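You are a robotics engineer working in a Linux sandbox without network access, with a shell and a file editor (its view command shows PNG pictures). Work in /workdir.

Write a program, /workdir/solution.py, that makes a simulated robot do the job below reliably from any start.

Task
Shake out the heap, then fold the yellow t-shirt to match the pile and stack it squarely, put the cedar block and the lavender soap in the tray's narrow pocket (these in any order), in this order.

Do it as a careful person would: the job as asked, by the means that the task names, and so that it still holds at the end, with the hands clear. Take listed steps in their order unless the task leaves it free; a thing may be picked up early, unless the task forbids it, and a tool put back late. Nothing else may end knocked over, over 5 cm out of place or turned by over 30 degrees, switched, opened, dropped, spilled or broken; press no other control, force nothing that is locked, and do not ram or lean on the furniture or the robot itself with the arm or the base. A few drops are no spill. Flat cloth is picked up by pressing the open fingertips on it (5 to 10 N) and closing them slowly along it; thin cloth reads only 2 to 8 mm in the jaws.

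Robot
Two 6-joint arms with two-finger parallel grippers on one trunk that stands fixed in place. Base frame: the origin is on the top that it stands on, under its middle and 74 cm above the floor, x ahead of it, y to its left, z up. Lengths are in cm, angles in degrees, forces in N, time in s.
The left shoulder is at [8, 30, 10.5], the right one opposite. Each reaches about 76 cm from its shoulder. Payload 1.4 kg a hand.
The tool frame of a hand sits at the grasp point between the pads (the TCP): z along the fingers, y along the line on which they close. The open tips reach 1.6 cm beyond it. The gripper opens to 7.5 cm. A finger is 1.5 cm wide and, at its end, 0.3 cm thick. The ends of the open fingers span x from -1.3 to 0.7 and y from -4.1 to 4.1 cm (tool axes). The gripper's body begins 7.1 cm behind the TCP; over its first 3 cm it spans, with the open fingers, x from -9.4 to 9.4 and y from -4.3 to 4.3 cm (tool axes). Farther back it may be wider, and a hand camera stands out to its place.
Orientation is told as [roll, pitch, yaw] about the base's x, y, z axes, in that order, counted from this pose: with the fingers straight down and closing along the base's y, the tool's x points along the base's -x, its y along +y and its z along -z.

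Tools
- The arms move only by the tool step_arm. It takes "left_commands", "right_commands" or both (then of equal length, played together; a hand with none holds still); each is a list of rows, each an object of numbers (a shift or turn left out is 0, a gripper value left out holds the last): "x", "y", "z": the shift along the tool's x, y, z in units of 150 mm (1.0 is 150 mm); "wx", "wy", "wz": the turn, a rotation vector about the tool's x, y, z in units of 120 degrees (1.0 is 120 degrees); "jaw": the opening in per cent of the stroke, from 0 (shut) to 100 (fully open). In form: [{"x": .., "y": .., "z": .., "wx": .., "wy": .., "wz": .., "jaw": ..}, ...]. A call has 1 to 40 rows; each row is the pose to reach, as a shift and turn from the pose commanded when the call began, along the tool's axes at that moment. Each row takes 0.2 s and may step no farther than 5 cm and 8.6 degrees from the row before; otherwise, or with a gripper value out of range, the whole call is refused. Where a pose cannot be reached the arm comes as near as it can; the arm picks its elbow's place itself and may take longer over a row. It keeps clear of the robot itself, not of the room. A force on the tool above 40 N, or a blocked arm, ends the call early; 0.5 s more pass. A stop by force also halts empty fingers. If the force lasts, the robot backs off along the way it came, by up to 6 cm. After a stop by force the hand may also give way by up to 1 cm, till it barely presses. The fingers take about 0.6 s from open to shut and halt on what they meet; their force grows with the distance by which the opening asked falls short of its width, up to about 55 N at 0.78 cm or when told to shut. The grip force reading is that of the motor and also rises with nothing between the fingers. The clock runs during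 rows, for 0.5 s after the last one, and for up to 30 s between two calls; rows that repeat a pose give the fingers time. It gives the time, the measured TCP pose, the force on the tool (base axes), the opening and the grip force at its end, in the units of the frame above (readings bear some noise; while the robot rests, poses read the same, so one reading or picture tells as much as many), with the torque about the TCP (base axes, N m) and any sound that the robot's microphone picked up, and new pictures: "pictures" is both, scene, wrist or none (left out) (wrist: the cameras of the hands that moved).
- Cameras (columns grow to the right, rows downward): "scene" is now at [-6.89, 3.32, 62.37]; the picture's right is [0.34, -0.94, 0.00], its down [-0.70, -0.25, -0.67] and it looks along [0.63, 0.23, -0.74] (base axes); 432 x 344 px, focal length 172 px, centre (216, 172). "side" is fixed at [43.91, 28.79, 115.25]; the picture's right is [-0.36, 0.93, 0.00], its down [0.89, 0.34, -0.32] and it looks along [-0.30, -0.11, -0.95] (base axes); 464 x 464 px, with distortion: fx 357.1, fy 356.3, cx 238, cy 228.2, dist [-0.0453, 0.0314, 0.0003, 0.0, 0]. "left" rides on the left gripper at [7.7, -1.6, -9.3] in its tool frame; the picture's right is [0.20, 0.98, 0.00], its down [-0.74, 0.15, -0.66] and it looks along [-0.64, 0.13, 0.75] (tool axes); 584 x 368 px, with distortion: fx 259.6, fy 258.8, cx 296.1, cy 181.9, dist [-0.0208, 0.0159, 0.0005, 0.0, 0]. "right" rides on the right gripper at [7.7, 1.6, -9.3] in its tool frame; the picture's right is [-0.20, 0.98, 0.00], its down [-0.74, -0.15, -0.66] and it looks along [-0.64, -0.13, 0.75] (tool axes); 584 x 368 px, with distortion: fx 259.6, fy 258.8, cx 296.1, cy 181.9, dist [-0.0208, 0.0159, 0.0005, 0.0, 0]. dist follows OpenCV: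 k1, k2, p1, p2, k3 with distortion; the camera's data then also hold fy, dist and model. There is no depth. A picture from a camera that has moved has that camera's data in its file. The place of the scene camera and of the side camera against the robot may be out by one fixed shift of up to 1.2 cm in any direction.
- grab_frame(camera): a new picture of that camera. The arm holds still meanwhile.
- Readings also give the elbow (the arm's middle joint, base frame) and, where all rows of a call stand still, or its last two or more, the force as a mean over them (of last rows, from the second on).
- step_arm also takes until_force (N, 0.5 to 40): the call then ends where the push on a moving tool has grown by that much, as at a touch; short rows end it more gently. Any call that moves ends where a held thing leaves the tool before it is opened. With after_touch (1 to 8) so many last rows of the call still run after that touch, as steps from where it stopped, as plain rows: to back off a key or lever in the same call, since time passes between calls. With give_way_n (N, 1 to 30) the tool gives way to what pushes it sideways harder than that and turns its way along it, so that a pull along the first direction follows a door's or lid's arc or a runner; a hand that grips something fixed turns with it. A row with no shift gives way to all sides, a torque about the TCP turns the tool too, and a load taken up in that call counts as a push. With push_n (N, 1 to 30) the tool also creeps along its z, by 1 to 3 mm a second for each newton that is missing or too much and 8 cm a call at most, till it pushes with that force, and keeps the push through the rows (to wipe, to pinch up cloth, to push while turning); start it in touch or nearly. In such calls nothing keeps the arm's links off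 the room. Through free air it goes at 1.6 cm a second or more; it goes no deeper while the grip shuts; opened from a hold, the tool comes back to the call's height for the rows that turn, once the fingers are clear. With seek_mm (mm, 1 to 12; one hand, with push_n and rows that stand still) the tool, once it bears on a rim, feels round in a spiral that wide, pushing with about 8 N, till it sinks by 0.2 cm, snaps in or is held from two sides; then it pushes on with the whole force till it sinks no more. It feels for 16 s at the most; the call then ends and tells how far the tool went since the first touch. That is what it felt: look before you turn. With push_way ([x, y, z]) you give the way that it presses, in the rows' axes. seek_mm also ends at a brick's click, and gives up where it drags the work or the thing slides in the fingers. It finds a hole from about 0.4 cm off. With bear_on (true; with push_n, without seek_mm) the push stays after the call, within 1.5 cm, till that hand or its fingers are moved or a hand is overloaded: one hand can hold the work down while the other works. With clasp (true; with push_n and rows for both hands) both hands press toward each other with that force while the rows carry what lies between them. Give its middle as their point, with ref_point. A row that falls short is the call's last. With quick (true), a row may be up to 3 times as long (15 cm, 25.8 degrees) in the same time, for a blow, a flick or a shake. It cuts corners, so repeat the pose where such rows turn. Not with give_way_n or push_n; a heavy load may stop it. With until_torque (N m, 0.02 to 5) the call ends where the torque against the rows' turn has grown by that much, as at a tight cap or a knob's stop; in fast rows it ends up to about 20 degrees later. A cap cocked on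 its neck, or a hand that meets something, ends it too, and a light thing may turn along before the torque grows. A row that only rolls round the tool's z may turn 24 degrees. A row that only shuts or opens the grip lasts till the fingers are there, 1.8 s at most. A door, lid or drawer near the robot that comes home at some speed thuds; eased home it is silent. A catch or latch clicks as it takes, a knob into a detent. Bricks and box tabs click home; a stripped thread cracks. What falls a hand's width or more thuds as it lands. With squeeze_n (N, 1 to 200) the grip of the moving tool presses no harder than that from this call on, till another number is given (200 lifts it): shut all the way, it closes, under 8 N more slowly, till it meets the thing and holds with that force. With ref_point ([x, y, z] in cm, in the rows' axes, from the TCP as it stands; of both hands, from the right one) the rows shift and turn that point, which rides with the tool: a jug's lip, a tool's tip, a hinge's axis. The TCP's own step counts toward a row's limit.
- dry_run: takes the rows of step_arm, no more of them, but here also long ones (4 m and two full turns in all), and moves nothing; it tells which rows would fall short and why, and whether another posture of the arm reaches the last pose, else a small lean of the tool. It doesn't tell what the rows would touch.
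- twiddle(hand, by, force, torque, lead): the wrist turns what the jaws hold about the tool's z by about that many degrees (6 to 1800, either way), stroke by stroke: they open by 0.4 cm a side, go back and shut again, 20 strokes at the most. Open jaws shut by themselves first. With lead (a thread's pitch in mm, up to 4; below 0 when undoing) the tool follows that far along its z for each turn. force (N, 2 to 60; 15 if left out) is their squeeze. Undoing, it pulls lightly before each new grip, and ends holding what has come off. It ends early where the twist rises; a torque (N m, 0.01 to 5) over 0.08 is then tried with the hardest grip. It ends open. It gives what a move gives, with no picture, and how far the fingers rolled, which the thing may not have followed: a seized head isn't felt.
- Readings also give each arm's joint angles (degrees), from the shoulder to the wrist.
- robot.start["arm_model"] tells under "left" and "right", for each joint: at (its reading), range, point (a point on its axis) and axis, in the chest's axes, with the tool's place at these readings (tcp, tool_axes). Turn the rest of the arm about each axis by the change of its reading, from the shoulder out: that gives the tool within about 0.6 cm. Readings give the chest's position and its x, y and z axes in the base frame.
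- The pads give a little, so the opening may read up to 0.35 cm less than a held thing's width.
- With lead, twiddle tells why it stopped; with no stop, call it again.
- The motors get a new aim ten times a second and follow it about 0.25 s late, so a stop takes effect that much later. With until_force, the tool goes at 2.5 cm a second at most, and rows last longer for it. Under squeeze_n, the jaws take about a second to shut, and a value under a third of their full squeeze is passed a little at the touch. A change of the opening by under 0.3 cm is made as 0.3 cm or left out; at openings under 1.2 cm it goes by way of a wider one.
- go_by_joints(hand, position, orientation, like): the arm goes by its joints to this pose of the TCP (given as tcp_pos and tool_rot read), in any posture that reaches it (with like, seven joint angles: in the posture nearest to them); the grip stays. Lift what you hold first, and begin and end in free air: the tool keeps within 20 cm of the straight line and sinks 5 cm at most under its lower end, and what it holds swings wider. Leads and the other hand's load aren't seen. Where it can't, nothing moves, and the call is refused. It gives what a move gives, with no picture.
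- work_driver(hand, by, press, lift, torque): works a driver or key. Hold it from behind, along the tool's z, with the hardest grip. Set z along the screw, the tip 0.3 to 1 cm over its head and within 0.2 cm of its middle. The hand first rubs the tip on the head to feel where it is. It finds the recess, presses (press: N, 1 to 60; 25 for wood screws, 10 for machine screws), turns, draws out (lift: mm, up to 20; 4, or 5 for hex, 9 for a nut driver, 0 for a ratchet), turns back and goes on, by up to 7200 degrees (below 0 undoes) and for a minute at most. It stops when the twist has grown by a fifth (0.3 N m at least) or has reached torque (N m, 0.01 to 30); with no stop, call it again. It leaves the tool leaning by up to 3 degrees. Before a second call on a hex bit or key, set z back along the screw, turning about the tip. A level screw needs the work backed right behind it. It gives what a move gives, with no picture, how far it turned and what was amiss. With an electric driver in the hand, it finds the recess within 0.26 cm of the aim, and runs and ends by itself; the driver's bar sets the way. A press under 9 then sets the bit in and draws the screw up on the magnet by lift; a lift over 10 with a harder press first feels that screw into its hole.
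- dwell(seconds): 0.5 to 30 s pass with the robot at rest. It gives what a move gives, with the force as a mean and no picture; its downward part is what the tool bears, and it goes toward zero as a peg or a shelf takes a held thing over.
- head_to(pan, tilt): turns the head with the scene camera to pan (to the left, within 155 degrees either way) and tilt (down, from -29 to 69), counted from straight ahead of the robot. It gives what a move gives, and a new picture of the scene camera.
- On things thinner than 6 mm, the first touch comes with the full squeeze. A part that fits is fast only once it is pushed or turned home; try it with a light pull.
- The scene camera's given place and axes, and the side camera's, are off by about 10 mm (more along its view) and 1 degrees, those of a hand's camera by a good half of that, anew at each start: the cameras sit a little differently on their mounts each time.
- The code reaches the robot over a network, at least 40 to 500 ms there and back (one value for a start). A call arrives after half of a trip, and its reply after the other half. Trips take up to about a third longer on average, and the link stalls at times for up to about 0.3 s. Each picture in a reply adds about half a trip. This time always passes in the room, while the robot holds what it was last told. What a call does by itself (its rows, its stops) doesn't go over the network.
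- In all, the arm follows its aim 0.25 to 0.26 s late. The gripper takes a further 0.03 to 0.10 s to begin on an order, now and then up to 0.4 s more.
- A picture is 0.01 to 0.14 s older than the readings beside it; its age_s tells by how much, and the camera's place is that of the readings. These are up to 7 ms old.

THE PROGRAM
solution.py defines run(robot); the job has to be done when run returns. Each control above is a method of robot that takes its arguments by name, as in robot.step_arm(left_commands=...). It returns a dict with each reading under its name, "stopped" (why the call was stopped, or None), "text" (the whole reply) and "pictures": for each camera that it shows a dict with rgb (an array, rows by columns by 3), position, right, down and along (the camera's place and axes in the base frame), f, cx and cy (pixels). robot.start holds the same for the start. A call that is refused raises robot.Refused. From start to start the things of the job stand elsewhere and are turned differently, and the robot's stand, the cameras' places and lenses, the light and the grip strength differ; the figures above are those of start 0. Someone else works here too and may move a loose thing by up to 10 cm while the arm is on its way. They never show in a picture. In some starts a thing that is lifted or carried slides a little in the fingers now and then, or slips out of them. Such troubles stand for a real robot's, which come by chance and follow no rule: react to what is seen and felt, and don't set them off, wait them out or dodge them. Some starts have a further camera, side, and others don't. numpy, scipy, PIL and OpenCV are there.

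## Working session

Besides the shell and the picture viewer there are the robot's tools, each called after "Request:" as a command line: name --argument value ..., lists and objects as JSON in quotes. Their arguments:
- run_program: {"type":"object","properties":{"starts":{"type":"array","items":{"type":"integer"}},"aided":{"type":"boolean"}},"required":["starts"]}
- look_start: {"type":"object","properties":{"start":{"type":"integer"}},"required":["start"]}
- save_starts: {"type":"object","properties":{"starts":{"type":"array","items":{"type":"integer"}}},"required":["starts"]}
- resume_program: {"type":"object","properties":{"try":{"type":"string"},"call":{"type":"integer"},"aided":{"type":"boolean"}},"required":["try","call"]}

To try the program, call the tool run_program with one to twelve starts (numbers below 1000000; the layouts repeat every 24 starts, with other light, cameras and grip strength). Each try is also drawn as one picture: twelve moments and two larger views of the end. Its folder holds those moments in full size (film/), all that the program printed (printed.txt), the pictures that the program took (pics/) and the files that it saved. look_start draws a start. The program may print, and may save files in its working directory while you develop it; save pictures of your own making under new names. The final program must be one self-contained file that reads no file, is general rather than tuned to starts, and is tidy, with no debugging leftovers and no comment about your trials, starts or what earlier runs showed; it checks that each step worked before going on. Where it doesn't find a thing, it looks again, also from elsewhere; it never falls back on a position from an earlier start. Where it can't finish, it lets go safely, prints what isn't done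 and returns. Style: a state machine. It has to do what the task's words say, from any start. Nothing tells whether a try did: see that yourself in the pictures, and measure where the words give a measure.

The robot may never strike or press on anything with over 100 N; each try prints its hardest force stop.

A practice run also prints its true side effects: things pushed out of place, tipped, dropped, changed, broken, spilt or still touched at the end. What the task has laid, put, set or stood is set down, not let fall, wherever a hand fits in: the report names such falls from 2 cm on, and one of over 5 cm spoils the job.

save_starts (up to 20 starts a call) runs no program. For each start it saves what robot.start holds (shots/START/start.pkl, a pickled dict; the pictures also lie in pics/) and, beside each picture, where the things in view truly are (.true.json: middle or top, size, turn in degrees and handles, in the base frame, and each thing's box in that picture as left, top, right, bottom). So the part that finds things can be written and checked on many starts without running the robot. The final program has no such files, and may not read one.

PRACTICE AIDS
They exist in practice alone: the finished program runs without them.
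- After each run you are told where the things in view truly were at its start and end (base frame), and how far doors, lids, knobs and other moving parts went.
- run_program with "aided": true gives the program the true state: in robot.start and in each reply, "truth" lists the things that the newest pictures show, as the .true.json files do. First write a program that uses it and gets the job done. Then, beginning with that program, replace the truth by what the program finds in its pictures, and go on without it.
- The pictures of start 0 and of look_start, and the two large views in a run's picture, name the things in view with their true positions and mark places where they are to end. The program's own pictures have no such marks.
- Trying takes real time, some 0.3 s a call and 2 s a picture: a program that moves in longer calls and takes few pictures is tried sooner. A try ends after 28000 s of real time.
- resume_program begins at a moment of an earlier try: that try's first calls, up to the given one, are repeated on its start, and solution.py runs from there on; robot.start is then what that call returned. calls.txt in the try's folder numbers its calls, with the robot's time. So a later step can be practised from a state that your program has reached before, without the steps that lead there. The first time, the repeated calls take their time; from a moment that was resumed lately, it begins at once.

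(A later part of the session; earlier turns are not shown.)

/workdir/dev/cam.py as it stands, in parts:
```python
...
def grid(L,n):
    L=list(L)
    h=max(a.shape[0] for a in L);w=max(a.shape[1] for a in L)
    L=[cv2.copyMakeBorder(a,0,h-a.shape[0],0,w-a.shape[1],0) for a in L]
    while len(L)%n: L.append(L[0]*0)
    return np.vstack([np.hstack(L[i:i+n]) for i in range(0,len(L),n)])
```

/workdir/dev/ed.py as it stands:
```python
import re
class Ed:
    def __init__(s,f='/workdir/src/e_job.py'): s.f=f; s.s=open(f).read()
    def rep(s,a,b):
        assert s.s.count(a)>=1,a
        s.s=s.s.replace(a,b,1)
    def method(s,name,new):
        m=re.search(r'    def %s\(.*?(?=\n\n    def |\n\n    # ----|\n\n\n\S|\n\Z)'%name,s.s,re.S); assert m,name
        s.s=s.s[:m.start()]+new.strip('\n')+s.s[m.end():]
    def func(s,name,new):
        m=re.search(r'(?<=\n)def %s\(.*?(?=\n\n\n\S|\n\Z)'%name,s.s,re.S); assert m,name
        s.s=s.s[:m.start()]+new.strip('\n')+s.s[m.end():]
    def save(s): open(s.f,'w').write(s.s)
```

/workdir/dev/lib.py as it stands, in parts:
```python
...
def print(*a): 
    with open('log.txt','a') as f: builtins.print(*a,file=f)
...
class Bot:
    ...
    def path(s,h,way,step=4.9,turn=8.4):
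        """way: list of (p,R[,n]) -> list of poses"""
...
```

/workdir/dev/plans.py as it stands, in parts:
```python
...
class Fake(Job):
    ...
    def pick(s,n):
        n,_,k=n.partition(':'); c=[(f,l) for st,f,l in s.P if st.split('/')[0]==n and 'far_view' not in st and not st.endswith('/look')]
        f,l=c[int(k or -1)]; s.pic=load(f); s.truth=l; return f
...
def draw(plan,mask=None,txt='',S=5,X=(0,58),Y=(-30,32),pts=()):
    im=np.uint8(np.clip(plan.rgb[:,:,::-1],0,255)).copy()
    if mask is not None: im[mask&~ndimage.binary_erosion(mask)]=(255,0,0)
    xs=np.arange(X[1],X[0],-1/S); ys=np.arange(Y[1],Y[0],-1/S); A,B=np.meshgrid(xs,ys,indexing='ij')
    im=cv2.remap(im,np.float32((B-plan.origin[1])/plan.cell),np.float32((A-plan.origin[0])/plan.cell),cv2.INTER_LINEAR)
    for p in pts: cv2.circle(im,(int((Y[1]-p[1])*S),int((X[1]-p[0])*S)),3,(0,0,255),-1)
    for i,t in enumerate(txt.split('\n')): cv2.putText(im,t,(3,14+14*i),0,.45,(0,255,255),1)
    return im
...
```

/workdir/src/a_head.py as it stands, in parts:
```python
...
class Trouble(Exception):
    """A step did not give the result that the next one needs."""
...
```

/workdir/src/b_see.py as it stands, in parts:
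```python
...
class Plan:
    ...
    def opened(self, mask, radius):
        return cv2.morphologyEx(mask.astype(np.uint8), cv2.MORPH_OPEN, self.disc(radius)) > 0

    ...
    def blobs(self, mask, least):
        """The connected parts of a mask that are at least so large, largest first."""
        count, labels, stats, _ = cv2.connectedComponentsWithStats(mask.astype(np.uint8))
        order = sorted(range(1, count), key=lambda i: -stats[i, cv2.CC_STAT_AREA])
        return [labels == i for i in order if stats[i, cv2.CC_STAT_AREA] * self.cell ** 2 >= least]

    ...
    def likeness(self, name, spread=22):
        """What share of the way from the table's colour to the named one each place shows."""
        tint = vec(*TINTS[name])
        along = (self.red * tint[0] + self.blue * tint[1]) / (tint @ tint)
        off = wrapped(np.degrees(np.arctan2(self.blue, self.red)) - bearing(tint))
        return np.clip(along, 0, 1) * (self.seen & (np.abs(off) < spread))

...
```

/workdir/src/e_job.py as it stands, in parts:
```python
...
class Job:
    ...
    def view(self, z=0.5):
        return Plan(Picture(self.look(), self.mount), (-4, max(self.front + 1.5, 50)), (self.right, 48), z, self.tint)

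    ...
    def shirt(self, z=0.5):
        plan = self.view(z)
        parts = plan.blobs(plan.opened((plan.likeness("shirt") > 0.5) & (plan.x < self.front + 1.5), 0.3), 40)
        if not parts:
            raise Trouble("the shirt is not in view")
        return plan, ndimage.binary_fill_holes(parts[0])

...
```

```bash
cd /workdir; sed -n 381,720p src/e_job.py
```

```text
        for hand in HANDS:
            self.arms.settle(hand)
        self.mount, self.tint, self.front, self.right = calibrate(self.look())
        return "gauge_arms"

    def gauge_arms(self):
        """Learns how far each arm's readings are off, from its camera's views of the mounting plates."""
        for hand in HANDS:
            errors, sights, motion = np.zeros(12), [], self.move(hand).jaw(0).travel({hand: mirrored(hand, (26, 12, 14, 40, 0, 0))})
            for plate, view in PLATE_VIEWS:
                if not motion.travel({hand: mirrored(hand, view)}).wait(2).play("wrist"):
                    raise Trouble("the %s hand did not get to its view" % hand)
                shot, motion = (self.arms.measured(hand), self.arms.reading["pictures"][hand]), self.move(hand)
                holes = plate_holes(hand_picture(hand, *shot, errors), plate * SIDE[hand])
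                if holes:
                    sights.append((*shot, *holes))
                    errors = arm_errors(hand, sights)
            self.arms.errors[hand] = errors
            print("errors", hand, len(sights), errors.round(1))  #dbg
            self.aside(self.move(hand).travel({hand: mirrored(hand, (26, 20, 15, -60, 0, 0))}))
        return V.get("state", "clear_area")

    def clear_area(self):
        """Parks the block and the soap at the table's right end, out of the shirt's way."""
        places = {name: self.find(name)[0] for name in THINGS}
        spots = [vec(x, max(self.right + 4, -35)) for x in (min(self.front - 4.5, 40), np.clip(self.front - 14.5, 24.5, 30))]
        for name, other in zip(THINGS, list(THINGS)[::-1]):
            if places[name][1] > -30.5:
                spot = max(spots, key=lambda spot: min(np.linalg.norm(spot - places[other]), 8))
                angle = self.take("right", name)
                self.put("right", spot, [wrapped(-angle - 30, 180) + 30, 0, 45])
                return "clear_area"
        self.move("right").wait(1).play("scene", squeeze_n=200)
        return "take_right_sleeve"

    def take_right_sleeve(self):
        """The tips of the sleeves are the heap's sharp corners. Pulling the right one out makes room for both hands."""
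        plan, mask = self.shirt()
        (left, _, _), (right, outward, _) = opposite_tips(resampled(plan.outline(mask)), plan.eye)
        across = unit(left - right)
        outward = heading(bearing(outward - across) + 25)
        self.pinch({"right": self.grip_pose("right", right - (0.4 + 0.3 * self.tries) * outward, outward, 20)}, 3.2, 11, least=0.14)
        self.carry(self.move("right").by(*-6 * across, z=3).wait(1), "scene")
        self.tip = left - (1, 2)
        return "take_left_sleeve"

    def take_left_sleeve(self):
        plan, mask = self.shirt()
        found = corners(resampled(plan.outline(mask)))
        self.tip, outward, bend = min(found, key=lambda c: np.linalg.norm(c[0] - self.tip) - 0.04 * min(c[2], 90))
        outward = unit(outward + unit(self.tip - self.arms.pose["right"][:2]))
        print("tip", self.tip, bend, bearing(outward))  #dbg
        grip = self.grip_pose("left", self.tip - (V.get("inset", 0.7) + 0.3 * self.tries) * outward, outward, -20)
        self.pinch({"left": grip}, V.get("gap", 3.4), 11, least=0.14)
        return "shake_out"

    def shake_out(self):
        """Lifts the heap by both sleeves, shakes it and draws it onto the table, face up."""
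        both = lambda x, z, span: {hand: pose((x, 5 + SIDE[hand] * span / 2), z, -SIDE[hand] * 30) for hand in HANDS}
        low = np.interp(self.front, (37, 47, 52), (23, 18.5, 16))
        ends = {"left": pose((18.5, 25), low, 30), "right": pose((15.5, -17), low, -15, 28, 18)}
        self.carry(self.shake(self.move().by(z=10).to(both(self.front + 2, 36, 44), 35)), V.get("snap"))
        self.carry(self.move().to(both(self.front + 1, low + 3, 43)).to(ends).to(shifted(ends, z=11 - low), 15))
        self.aside(self.move("left").to({"left": pose((20, 25), 6, 30)}).jaw(4).wait(4).by(z=8))
        return "take_hem"

    def take_hem(self):
        """The left hand takes the hem's corner on the side whose sleeve the right hand still holds."""
        plan, mask = self.shirt()
        corner, outward, _ = max(corners(resampled(plan.outline(mask))), key=lambda c: c[0] @ heading(-30))
        grip = self.grip_pose("left", corner - 1.7 * outward, heading(bearing(outward) + 45), -70)
        print("corner", corner, bearing(outward), grip)  #dbg
        self.pinch({"left": grip}, first={"left": pose((34, 20), 14, grip[3] / 2)})
        return "spread"

    def spread(self):
        """Hangs the shirt from that side and draws it onto the table, face down with its collar to the right."""
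        both = lambda x, z, ahead, above: {"left": pose((x, 19), z, -10),
                                           "right": pose((x - ahead, -11.5), z + above, np.interp(x - ahead, (3, 9), (25, 70)))}
        out, near = self.front + 4, np.clip(self.front - 26, 12, 18)
        self.carry(self.shake(self.move().by(z=10).to(both(out, 28, 0, SLEEVE), 35)), V.get("snap"))
        self.carry(self.move().to(both(out, 8, 0, SLEEVE)).to(both(out - 8, 6, SLEEVE - 1, 2))
                   .to(both(near + 6, 4, SLEEVE, 0)).to(both(near, 2.6, SLEEVE, 0)).wait(1), "scene")
        plan, mask = self.shirt()
        x, y = plan.points(mask).T
        print("spread", near, np.ptp(y[x > near + 10]), x.max(), plan.area(mask))  #dbg
        flat = plan.area(mask) > 650 and np.ptp(y[x > near + 10]) > 34.5 and x.max() > min(near + 32, self.front - 2)
        return "fold_near" if flat or self.visits["spread"] >= 3 else "spread"

    def fold_near(self):
        starts, ends = dict(self.arms.pose), {}
        for hand, beyond in zip(HANDS, V.get("flaps", (-1.2, SLEEVE - 1.2))):
            end = pose(starts[hand][:2] + (2 * (FLAP + beyond) - V.get("bend", 0.5), 0), 2.7, starts[hand][3])
            ends[hand] = leaning(end, vec(-1, 0), V.get("tilt", 20))
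        self.follow(arc(starts, ends))
        self.let_go()
        if self.cloth()[:, 0].min() < starts["left"][0] - 3:
            raise Trouble("the near side did not stay folded")
        return "draw_in"

    def drag(self, way, x):
        """Takes the near (-1) or far (1) folded edge by its ends and draws it square to this x."""
        points = self.cloth()
        normal, edge = side_line(points, vec(way, 0), sorted(way * (points[:, 1].mean() + vec(-14, 14))))
        along, inset = way * left_of(normal), V.get("band", 2.0)
        band = points[np.abs(points @ normal - edge + inset) < 0.6] @ along
        grips, ends = {}, {}
        for hand, end in zip(HANDS, (band.max() - 1.3, band.min() + 1.3)):
            grips[hand] = dipped(pose((edge - inset) * normal + end * along, PRESS, closing_yaw(along, 0)), SIDE[hand] * along)
            ends[hand] = pose((x - way * inset, STRIP[1] + end - band.max()), 2.6)
        print("drag", grips, ends)  #dbg
        self.pinch(grips)
        self.carry(self.move().by(z=2.2).to(ends, 15).wait(1))
        self.let_go()
        if abs(np.quantile(self.cloth()[:, 0], 0.5 + 0.49 * way) - x) > 3.5:
            raise Trouble("the shirt did not follow")

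    def draw_in(self):
        self.drag(-1, np.clip(self.front - 36, 11.5, 17))
        return "fold_far"

    def draw_out(self):
        self.drag(1, min(STRIP[0] + PILE[1], self.front - 1.8))
        return "fold_half"

    def fold_far(self):
        """Folds the far side in by the hem's corner and the cuff; again, where either has stayed out."""
        plan, mask = self.shirt()
        points, ring = plan.points(mask), resampled(plan.outline(mask))
        normal, edge = side_line(points, vec(-1, 0), (-16, 14))
        out, along = -normal, -left_of(normal)
        line, again = PACKET[1] - edge, self.visits["fold_far"] - self.tries > 1
        hem_end = ring @ along > (ring @ along).max() - 16
        tips = [max(ring[hem_end], key=lambda p: p @ (out + along)), max(ring[~hem_end], key=lambda p: p @ (out - 0.4 * along * (not again)))]
        grips, ends = {}, {}
        for hand, tip, depth in zip(HANDS, tips, (5.0, 11.0)):
            print("far", hand, tip, tip @ out - line)  #dbg
            if tip @ out - line > 2:
                place = tip - V.get("deep", 0.7) * out - SIDE[hand] * 1.3 * along * (hand == "left" or not again)
                place = place - max(0, place[0] - self.front + 2.2) * out
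                beyond, yaw = place @ out - line, closing_yaw(out, -90 * SIDE[hand])
                grips[hand] = dipped(pose(place, PRESS, yaw), out)
                inside = max(beyond - V.get("bend", 0.5), depth * again)
                ends[hand] = leaning(pose(place - (beyond + inside) * out, 3.0, yaw), out, V.get("tilt", 20))
                if again:
                    break
        if not grips or self.visits["fold_far"] - self.tries > 4:
            return "draw_out"
        self.pinch(grips)
        self.follow(arc(grips, ends))
        self.let_go(*grips)
        return "fold_far"

    def fold_half(self):
        points = self.cloth(1.0)
        near, far = side_line(points, vec(-1, 0), (-14, 16))[0], side_line(points, vec(1, 0), (-16, 14))[0]
        out = unit(far - near)
        along = left_of(out)
        collar, hem = np.quantile(points @ along, (0.002, 0.998))
        sides = lambda low, high: np.quantile(points[(points @ along > low) & (points @ along < high)] @ out, (0.995, 0.005))
        drift = sides(collar + 5, collar + 12).mean() - sides(hem - 5, hem).mean()
        line, ear = collar + PACKET[0] - 0.7, 2.6
        starts, ends = {}, {}
        far, near = sides(hem - 4, hem) + 0.3 * min(self.tries, 2) * vec(-1, 1)
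        for hand, across in zip(HANDS, (np.clip(near + 16.5, far - 1.5, far - 1.1), near + 1.5)):
            reach = (points[np.abs(points @ out - across) < 0.6] @ along).max()
            starts[hand] = across * out + (reach - 0.9) * along
            ends[hand] = (across + drift) * out + (2 * line - reach + ear + V.get("bulge", 1.0)) * along
        way = [{hand: by_tips(hand, pose(starts[hand] + share * (ends[hand] - starts[hand]), z, bearing(out) + yaw, pitch, roll))
                for hand, (yaw, pitch, roll) in zip(HANDS, angles)} for share, z, *angles in HALF_FOLD]
        print("half", collar, hem, drift, starts, ends)  #dbg
        self.pinch({"right": way[0]["right"]}, gap=3.6, height=6)
        self.carry(self.move("right").to(way[1]))
        self.pinch({"left": way[0]["left"]}, gap=3.6, height=6, first={"left": way[0]["left"] + (3, 12, 11, 0, 0, 0)})
        self.follow(way[1:], 20)
        self.release_flip()
        if np.ptp(self.cloth(1.5) @ along) > PACKET[0] + 8:
            raise Trouble("the hem did not stay folded over")
        return "fetch_tray"

    def release_flip(self):
        """Lets go at the end of a flip to the right, brushing the pinched edge flat."""
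        self.move().jaw(2.5).wait(3).by(y=-2.3, speed=10).by(x=0.5, z=4, speed=12).play()
        z = self.arms.pose["left"][2] + 5
        self.aside(self.move().to({"left": pose((38, 2), z + 2, -10, 0, -10), "right": pose((21, -23), z, 0, 10)}))

    def fetch_tray(self):
        """Brings the tray up to the folded shirt, since only one arm reaches its own place."""
        goal = vec(TRAY_NEAR[0], self.packet()[0][:, 1].max() + 6.3 + TRAY[0] / 2, -90)
        self.find_tray()
        self.slide_tray(self.tray_route(goal))
        self.aside(self.move("left"))
        return "draw_up"

    def draw_up(self):
        self.pile = self.find_pile(self.find_tray())
        print("mid", self.home, self.tray, self.pile)  #dbg
        start, direction, offsets = self.take_fold()
        along, turn = heading(self.tray[2]), self.tray[2] + 90 - direction
        end = self.pile_middle() + (self.pile_middle()[1] - 20.5) * along
        self.follow([abreast(start + share * (end - start), z, direction + share * turn, offsets, splay) for share, z, *splay in DRAW_UP], 12)
        motion = self.move().jaw(3).wait(4).by(y=0.7, z=3, speed=10)
        motion.to({"left": motion.pose["left"] + (2, 4, 4, 0, 0, 0), "right": motion.pose["right"] + (0, -3, 4, 0, 0, 0)})
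        self.aside(motion.to({"left": pose((38, 32), 17, 0, 0, -10), "right": pose((23, -8), 17, 0, 10)}))
        if not self.over_pile(self.cloth(PILE_TOP).mean(0), -2):
            raise Trouble("the shirt did not come onto the pile")
        return "shift_tray"

    def shift_tray(self):
        self.find_tray()
        self.slide_tray([TRAY_NEAR])
        self.aside(self.move("left").by(x=7, z=2))
        return "stack"

    def stack(self):
        """Rolls the shirt over on the pile. Its loose end stays down all the while, so that nothing swings open."""
        self.find_tray()
        along, middle = heading(self.tray[2]), self.pile_middle()
        print("near", self.tray, middle)  #dbg
        offsets = self.take_fold(PILE_TOP)[2]
        self.follow([abreast(middle + ahead * along + across * left_of(along), PILE_TOP + z, self.tray[2] + 90 + turn, offsets, splay)
                     for ahead, across, z, turn, *splay in ROLL_OVER])
        self.release_flip()
        return "check_stack"

    def check_stack(self):
        self.find_tray()
        points = self.on_tray(self.cloth(PILE_TOP + 0.9)) - self.pile
        along, across = points.T  #dbg
        ends = lambda values: np.quantile(values, (0.003, 0.997)).round(1) if len(values) else None  #dbg
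        print("square", ends(along), ends(across), [ends(across[np.abs(along - at) < 1.5]) for at in (-7, 0, 7)], [ends(along[np.abs(across - at) < 1]) for at in (-6, 0, 6)])  #dbg
        off = np.abs(np.quantile(points, (0.003, 0.997), axis=0) - np.outer((-0.5, 0.5), PILE)).max()
        print("The shirt's edges lie within %.1f cm of the pile's." % off)
        if off <= 2.5:
            self.done.add("shirt")
        return "return_tray"

    def return_tray(self):
        if self.home is not None:
            self.find_tray()
            print("back", self.tray, self.home)  #dbg
            if (np.abs(self.tray - self.home) > (2.5, 2.5, 8)).any() and self.visits["return_tray"] <= 3:
                self.slide_tray(self.tray_route(self.home))
                return "return_tray"
            self.aside(self.move("left"))
        return V.get("last", "hand_over")

    def waiting(self):
        return [name for name in THINGS if name not in self.done | self.given_up]

    def hand_over(self):
        """Sets the next small thing down where the left hand gets at it."""
        if not self.waiting():
            return "finish"
        name = self.waiting()[0]
        place, _ = self.find(name)
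        if self.in_pocket(place):
            self.done.add(name)
            return "hand_over"
        if place[1] > HANDOVER[1] - 10:
            return "stow"
        angle = self.take("right", name)
        self.put("right", HANDOVER, [wrapped(90 - angle - 30, 180) + 30])
        return "hand_over"

    def stow(self):
        name, lean = self.waiting()[0], 15
        self.find_tray()
        self.aside(self.move("left"))
        angle = self.take("left", name, by_ends=True, pitches=(lean,))
        onward, start, floor = heading(self.tray[2]), self.arms.pose["left"], self.arms.measured_pose("left")[2] + FLOOR
        pocket, yaw = self.tray[:2] + POCKET * onward, self.tray[2] + wrapped(90 - angle, 180)
        first = np.clip(54 - pocket[1], 3.8, 8.3)
        spot = pocket - 0.4 * onward + (first - 7.6 * bool(self.done & set(THINGS))) * left_of(onward)
        bends = np.array([(27, min(self.tray[1] - 18, 30)), (max(pocket[0], 16), 40), (max(spot[0], 10), min(spot[1], 48)),
                          (spot[0], min(spot[1], 52)), spot])
        lift = 9.4 if self.over_pile(np.linspace(bends[:-1], bends[1:], 9), 3.5).any() else 5.2
        way = [pose(bend, GRASP + lift, yaw + turn, lean) for bend, turn in zip(bends, (-35, -15, 0, 0, 0))]
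        self.bring("left", [start + (0, 0, 2.8, 0, 0, 0), np.r_[way[0][:2], GRASP + 2.8, way[0][3:]]] + way)
        at = lambda shift, lift: pose(spot + shift * onward, GRASP + lift, yaw, lean)
        for shift in (0, 1.2, -1.2):
            self.bring("left", [at(shift, 4.5), at(shift, FLOOR - 0.1)], 8)
            print("floor", self.arms.measured_pose("left")[2] - floor)  #dbg
            if self.arms.measured_pose("left")[2] < floor + 1.2:
                break
            self.bring("left", [at(shift, 5.2)], 8)
        else:
            self.bring("left", way[::-1])
            self.put("left", HANDOVER, [yaw])
            raise Trouble("the %s did not go into the pocket" % name)
        self.move("left").jaw(self.arms.opening("left") + 1.5).wait(4).by(z=4, speed=10).by(z=6).wait(1).play("wrist")
        plan = self.near_view("left", pocket, 18, 1.4)
        seen = small_things(plan, name, plan.seen & ~self.over_pile(np.dstack([plan.x, plan.y]), 1.5))
        print("laid", spot, seen[:2])  #dbg
        self.aside(self.move("left"))
        if not any(misfit < 3 and np.linalg.norm(place - spot) < 3.5 for misfit, place, _ in seen):
            raise Trouble("the %s does not show in the pocket" % name)
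        self.done.add(name)
        return "hand_over"

    def finish(self):
        """Takes a last look at the tray, with the hands clear of it."""
        self.find_tray()


# Where the job goes on when a step keeps failing. After any step of the shirt's, the tray is put back.
INSTEAD = {"survey": None, "gauge_arms": "clear_area", "clear_area": "take_right_sleeve", "return_tray": "hand_over", "finish": None}
NEED_HOLD = ("take_left_sleeve", "shake_out", "take_hem", "spread", "fold_near")    # these begin with the shirt in hand


def run(robot):
    job, state, failures = Job(robot), "survey", Counter()
    while state:
        step = (state, job.waiting()[0] if state in ("hand_over", "stow") and job.waiting() else None)
        job.visits[state] += 1
        job.tries = failures[step]
        try:
            state = getattr(job, state)()
        except (Trouble, robot.Refused) as trouble:
            print("%s: %s" % (state, trouble))
            failures[step] += 1
            keeps_hold = state in ("take_left_sleeve", "take_hem") and failures[step] % 3 and job.holds("right", 0.05)
            try:
                job.recover(["left"] if keeps_hold else HANDS)
            except (Trouble, robot.Refused):
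                break
            if step[1]:
                job.given_up |= {step[1]} if failures[step] >= 4 else set()
                state = "hand_over"
            elif failures[step] >= 4 and not keeps_hold:
                state = INSTEAD.get(state, "return_tray")
            elif state in NEED_HOLD and not keeps_hold:
                state = "take_right_sleeve"
    for name in ("shirt", *THINGS):
        if name not in job.done:
            print("Not done: the %s is not in its place." % name)
```

```bash
cd /workdir; cat dev/probe_base.py; for s in 0 24 48 72; do cat runs/049_start$s/log.txt; done
```

```text
import sys; sys.path.insert(0,'/workdir/dev')
from wrap import *
@safe
def run(robot):
    G,R=load(robot,side=False); job=G['Job'](robot); job.survey(); pose=G['pose']; k=number()//24%4
    G['print']=lambda *a:None; job.arms.robot=robot
    job.move('right').jaw(7.5).wait(4).play()
    P=[(14.6,-29.2),(13.5,-25),(13.5,-34),(16.5,-30),(19,-30),(11,-21),(11,-39),(8,-17),(4,-16),(8,-43),(3,-44),(15,-24),(15,-36),(12,-17),(7,-11),(17,-27)][k::4]
    for p in P:
        s=''
        for pitch in (0,15,-15,-28,-38):
            ok=[]
            for yaw in range(-150,151,30):
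                try: job.first_reachable('right',[pose(p,1.9,yaw,pitch)]); ok.append(yaw)
                except G['Trouble']: pass
            s+=' | p%d %s'%(pitch,ok)
        log(p,s)
    log('done')
(14.6, -29.2)  | p0 [] | p15 [] | p-15 [] | p-28 [] | p-38 []
(19, -30)  | p0 [-60, -30, 60] | p15 [-30] | p-15 [-60, -30, 60, 90] | p-28 [-90, -60, -30, 0, 30, 60, 90] | p-38 [-90, -60, -30, 0, 30, 60, 90]
(4, -16)  | p0 [] | p15 [] | p-15 [90] | p-28 [] | p-38 []
(15, -36)  | p0 [] | p15 [] | p-15 [] | p-28 [-60] | p-38 [-60, -30, 0]
done
(13.5, -25)  | p0 [] | p15 [] | p-15 [0] | p-28 [0] | p-38 [0]
(11, -21)  | p0 [] | p15 [] | p-15 [30] | p-28 [30] | p-38 [30]
(8, -43)  | p0 [] | p15 [] | p-15 [-90] | p-28 [-90, -60] | p-38 [-90, -60]
(12, -17)  | p0 [0, 30] | p15 [30] | p-15 [0, 30, 60] | p-28 [0, 30, 60, 90] | p-38 [0, 30, 60, 90]
done
(13.5, -34)  | p0 [] | p15 [] | p-15 [] | p-28 [] | p-38 []
(11, -39)  | p0 [] | p15 [] | p-15 [] | p-28 [] | p-38 []
(3, -44)  | p0 [-150, -120] | p15 [] | p-15 [-150, -120] | p-28 [-150, -120, -90] | p-38 [-150, -90]
(7, -11)  | p0 [-30, 0, 30, 60, 120] | p15 [0, 30, 60, 120, 150] | p-15 [0, 30, 60] | p-28 [0, 30] | p-38 [0, 30]
done
(16.5, -30)  | p0 [] | p15 [] | p-15 [-30] | p-28 [-60, -30] | p-38 [-60, -30, 0, 30]
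(8, -17)  | p0 [60] | p15 [] | p-15 [60] | p-28 [60, 90] | p-38 [60, 90]
(15, -24)  | p0 [0] | p15 [] | p-15 [0] | p-28 [-30, 0] | p-38 [-30, 0, 30, 60]
(17, -27)  | p0 [-30] | p15 [] | p-15 [-30] | p-28 [-30, 0] | p-38 [-60, -30, 0, 30, 60]
done
```

```bash
cd /workdir/dev; cat plans.py; cat t_gap.py; cat final.py; cat build.py; cat variants.py
```

```text
"""plans.py state[:k] RUN_START... -> out/a.png : the program's own plan view with the shirt mask. env S,N,X,Y,Z"""
import sys,glob,re,os
from cam import load,grid
G={}
for f in sorted(glob.glob('/workdir/src/[a-e]_*.py')): exec(compile(open(f).read(),f,'exec'),G)
globals().update({k:v for k,v in G.items() if k not in('load','grid')})
E=os.environ.get
def scenes(rs):
    d='/workdir/runs/'+rs.replace('_','_start'); F=sorted(glob.glob(d+'/pics/*_side.png'))[1:]; out=[]; last=None
    S=sorted(glob.glob(d+'/pics/*_scene.png'))
    for l in open(d+'/log.txt'):
        m=re.match(r'\[\d+\] \w+ (\S+)',l)
        if m: last=m[1]
        if l.startswith('   shirt') and len(out)<len(F):
            n=int(F[len(out)].split('/')[-1][:3]); out.append((last,[s for s in S if int(s.split('/')[-1][:3])<=n][-1],l[9:]))
    return S,out
class Fake(Job):
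    def __init__(s,rs):
        S,s.P=scenes(rs); s.mount,s.tint,s.front,s.right=calibrate(load(S[1])); s.tray=None; s.tries=0; s.pile=vec(3.2,0)
    def pick(s,n):
        n,_,k=n.partition(':'); c=[(f,l) for st,f,l in s.P if st.split('/')[0]==n and 'far_view' not in st and not st.endswith('/look')]
        f,l=c[int(k or -1)]; s.pic=load(f); s.truth=l; return f
    def look(s,head=None): return s.pic
def draw(plan,mask=None,txt='',S=5,X=(0,58),Y=(-30,32),pts=()):
    im=np.uint8(np.clip(plan.rgb[:,:,::-1],0,255)).copy()
    if mask is not None: im[mask&~ndimage.binary_erosion(mask)]=(255,0,0)
    xs=np.arange(X[1],X[0],-1/S); ys=np.arange(Y[1],Y[0],-1/S); A,B=np.meshgrid(xs,ys,indexing='ij')
    im=cv2.remap(im,np.float32((B-plan.origin[1])/plan.cell),np.float32((A-plan.origin[0])/plan.cell),cv2.INTER_LINEAR)
    for p in pts: cv2.circle(im,(int((Y[1]-p[1])*S),int((X[1]-p[0])*S)),3,(0,0,255),-1)
    for i,t in enumerate(txt.split('\n')): cv2.putText(im,t,(3,14+14*i),0,.45,(0,255,255),1)
    return im
if __name__=='__main__':
    L=[]
    for rs in sys.argv[2:]:
        j=Fake(rs)
        for n in sys.argv[1].split(','):
            try: j.pick(n); plan,mask=j.shirt(float(E('Z',.5)))
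            except (IndexError,Trouble): continue
            L.append(draw(plan,mask,rs+' '+n,float(E('S',4.2)),eval(E('X','0,58')),eval(E('Y','-30,32'))))
    cv2.imwrite('/workdir/out/a.png',grid(L,int(E('N',6))))
import glob
G={}
for f in sorted(glob.glob('/workdir/src/[a-e]_*.py')): exec(compile(open(f).read(),f,'exec'),G)
exec(open('/workdir/dev/bulk.py').read(),G); globals().update(G)
def rep(P):
    B=[];J=[]
    for h in HANDS:
        p=P[h][None]; ax=tool_axes(h,p); B.append(bulk(h,p[:,:3],ax)); J.append(np.degrees(posture(h,p[:,:3],ax))[0,2])
        r=Rotation.from_matrix(ax[0]@DOWN).as_euler('ZYX',degrees=True)*(1,-1,1); J.append(r.round().astype(int).tolist())
    own=[float(np.minimum(room(b[:,14:],b[:,:7]),room(b,POLE))[0].round(1)) for b in B]
    return 'gap %.1f own %s elbow %.0f %s | %.0f %s'%(room(*B)[0],own,*J)
if __name__=='__main__':
    for span in (15,):
      for L in [(10,-25,-8),(10,-15,-12),(20,-15,-12),(25,-12,-12),(30,-10,-12),(20,-8,-14),(35,-5,-12)]:
        for R in [(24,23,-11),(30,23,-11),(24,28,-14)]:
            print(span,L,R,rep(abreast(vec(27.7,-5.3),1.5,-3,span,(L,R))))
    for span in (16,15,13.5):
        print(span)
        for share,z,*a in HALF_FOLD: print('  ',share,rep(abreast(vec(19.5+span/2,15-35*share),max(z,1.5),0,span,a)))
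"""final.py RUN starts.. -> out/a.png : last side picture in the tray's frame, pile outline (from the first picture) in red"""
import sys,glob,os,json
from cam import *
G={}
for f in sorted(glob.glob('/workdir/src/[a-d]_*.py')): exec(compile(open(f).read(),f,'exec'),G)
globals().update({k:v for k,v in G.items() if k not in('load','grid')})
LINES=(-17.2,-11.2,17.2),(-12.45,12.45)
def tray(c,guess,yaw,reach=7):
    p=Plan(Picture(c),(-15,60),(-35,95),2.6); return p.frame(LINES,np.array(guess),yaw,reach,14)
def local(c,t,z,S=10):
    a=np.arange(-20,20,1/S); b=np.arange(15,-15,-1/S); A,B=np.meshgrid(a,b)
    P=t.middle+A[...,None]*heading(t.yaw)+B[...,None]*heading(t.yaw+90)
    uv=project(c,np.dstack([P,0*A+z])).astype(np.float32)
    return cv2.remap(np.ascontiguousarray(c['rgb'][:,:,::-1]),uv[...,0],uv[...,1],cv2.INTER_CUBIC),A,B
L=[]
for s in sys.argv[2:]:
    d=f'/workdir/runs/{sys.argv[1]}_start{s}'; F=sorted(glob.glob(d+'/pics/*_side.png'))
    T=json.load(open(f'/workdir/shots/{int(s)%24}/pics/000_side.true.json'))['things']
    tr=[t for t in T if t['name']=='drawer tray'][0]; pl=max([t for t in T if t['name']=='folded t-shirt'],key=lambda t:t['centre'][2])
    yaw=wrapped(tr['yaw']-90,180); off=np.array(pl['centre'][:2])-tr['centre'][:2]; off=np.array([off@heading(yaw),off@heading(yaw+90)]); py=wrapped(pl['yaw']-tr['yaw'],180)
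    best=None
    for f in F[::-1][:int(os.environ.get('BACK',1))]:
        c=load(f)
        t=max([tray(c,tr['centre'][:2],yaw),tray(c,(28,-4),-88)],key=lambda t:t.contrast)
        if best is None or t.contrast>best[0].contrast: best=t,c
    t,c=best
    im,A,B=local(c,t,5.6); l=np.log(im.astype(float)+6); m=((l[...,1]-l[...,0]>0.45)&(l[...,2]-l[...,1]>0.03)&(l[...,2]-l[...,1]<0.5)).astype(np.uint8)
    m=cv2.morphologyEx(m,cv2.MORPH_OPEN,np.ones((5,5))); n,lab,st,_=cv2.connectedComponentsWithStats(m)
    txt=''
    if n>1:
        m=ndimage.binary_fill_holes(lab==1+st[1:,4].argmax()); P=np.c_[A[m],B[m]]-off; u=P@heading(py); v=P@heading(py+90)
        q=lambda x:np.quantile(x,(.003,.997))
        e=np.r_[q(u)-(-11.45,11.45),q(v)-(-9.45,9.45)]*(-1,1,-1,1)
        txt='collar%+.1f fold%+.1f R%+.1f L%+.1f %.1fx%.1f f%.2f'%(*e,np.ptp(q(u)),np.ptp(q(v)),m.sum()/100/np.ptp(q(u))/np.ptp(q(v)))
    box=np.array([off+a*11.45*heading(py)+b*9.45*heading(py+90) for a,b in((1,1),(1,-1),(-1,-1),(-1,1))])
    cv2.polylines(im,[np.int32(np.c_[(box[:,0]+20)*10,(15-box[:,1])*10])],True,(0,0,255),1)
    cv2.putText(im,s,(3,14),0,.5,(0,255,255),1); cv2.putText(im,txt,(3,294),0,.42,(0,0,0),3); cv2.putText(im,txt,(3,294),0,.42,(255,255,255),1); print(s,txt,'tray',t.middle.round(1),t.yaw,'was',tr['centre'][:2],yaw); L.append(im)
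cv2.imwrite('/workdir/out/a.png',grid(L,3))
"""build.py dev|final -> /workdir/solution.py"""
import sys,glob,re
src=''.join(open(f).read() for f in sorted(glob.glob('/workdir/src/[a-z]_*.py')))
if sys.argv[1]=='final':
    src=re.sub(r'(?m)^.*#dbg\n','',src); assert not re.search(r'\bV\b',src)
else:
    w=open('/workdir/dev/wrap.py').read(); w=w[:w.index('def load')]+w[w.index('def safe'):]
    src+='\n'+w+open('/workdir/dev/bulk.py').read()+open('/workdir/dev/gapcheck.py').read().split('\n',1)[1]+open('/workdir/dev/variants.py').read()+'''
_run=run; print=log
@safe
def run(robot):
    globals().setdefault('V',{}).update(VAR[number()//24%len(VAR)]); log(V)
    if type(robot).__name__=='M2': robot.patch(globals())
    R=Logged(robot); R.Job=Job
    if V.get('stop'): setattr(Job,V['stop'],lambda job:None)
    _run(R)
'''
open(sys.argv[2] if len(sys.argv)>2 else '/workdir/solution.py','w').write(src)
VAR=[dict(), dict(flaps=(-2.1,8.2))]
```

```bash
cd /workdir/dev; cp ../src/e_job.py e_job_048.py; python3 - <<'E'
from ed import Ed
e=Ed('/workdir/src/e_job.py')
e.method('shirt','''    def shirt(self, z=0.5):
        """A view, and where the shirt shows in it. Glare pales its colour, and its colour bleeds over the dark floor."""
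        plan = self.view(z)
        glare = (plan.rgb[..., 1] > 240) & (plan.rgb[..., 2] < 225)
        yellow = (plan.likeness("shirt") > np.where(glare, 0.2, 0.5)) & ((plan.x < self.front + 1.5) | (z > 3))
        over_floor = plan.eye[0] + (plan.x - plan.eye[0]) * plan.eye[2] / (plan.eye[2] - z) > self.front
        if yellow.any():
            yellow &= ~over_floor | (plan.light > np.median(plan.light[yellow]) - 0.55)
        parts = plan.blobs(plan.opened(yellow, 0.3), 40)
        if not parts:
            raise Trouble("the shirt is not in view")
        return plan, ndimage.binary_fill_holes(parts[0])
''')
e.save()
E
rm -f ../out/a.png; cat > /tmp/t1.py <<'E'
import sys; sys.path.insert(0,'/workdir/dev')
from plans import *
L=[]
for rs,st,z in [('048_513','shift_tray',6.2),('048_523','fold_half',1.5),('048_506','fold_half',1.5),('048_482','fold_half',1.5),('048_523','shift_tray',6.2),('048_506','draw_out',1.0),('048_523','draw_out',1.0),('048_482','fold_near',.5)]:
    j=Fake(rs)
    try: j.pick(st); plan,mask=j.shirt(z)
    except Exception as e: print(rs,st,repr(e)); continue
    L.append(draw(plan,mask,rs+' '+st,7,(5,50),(-26,24)))
cv2.imwrite('/workdir/out/a.png',grid(L,4))
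E
python3 /tmp/t1.py
```

```text
048_523 shift_tray IndexError('list index out of range')
```

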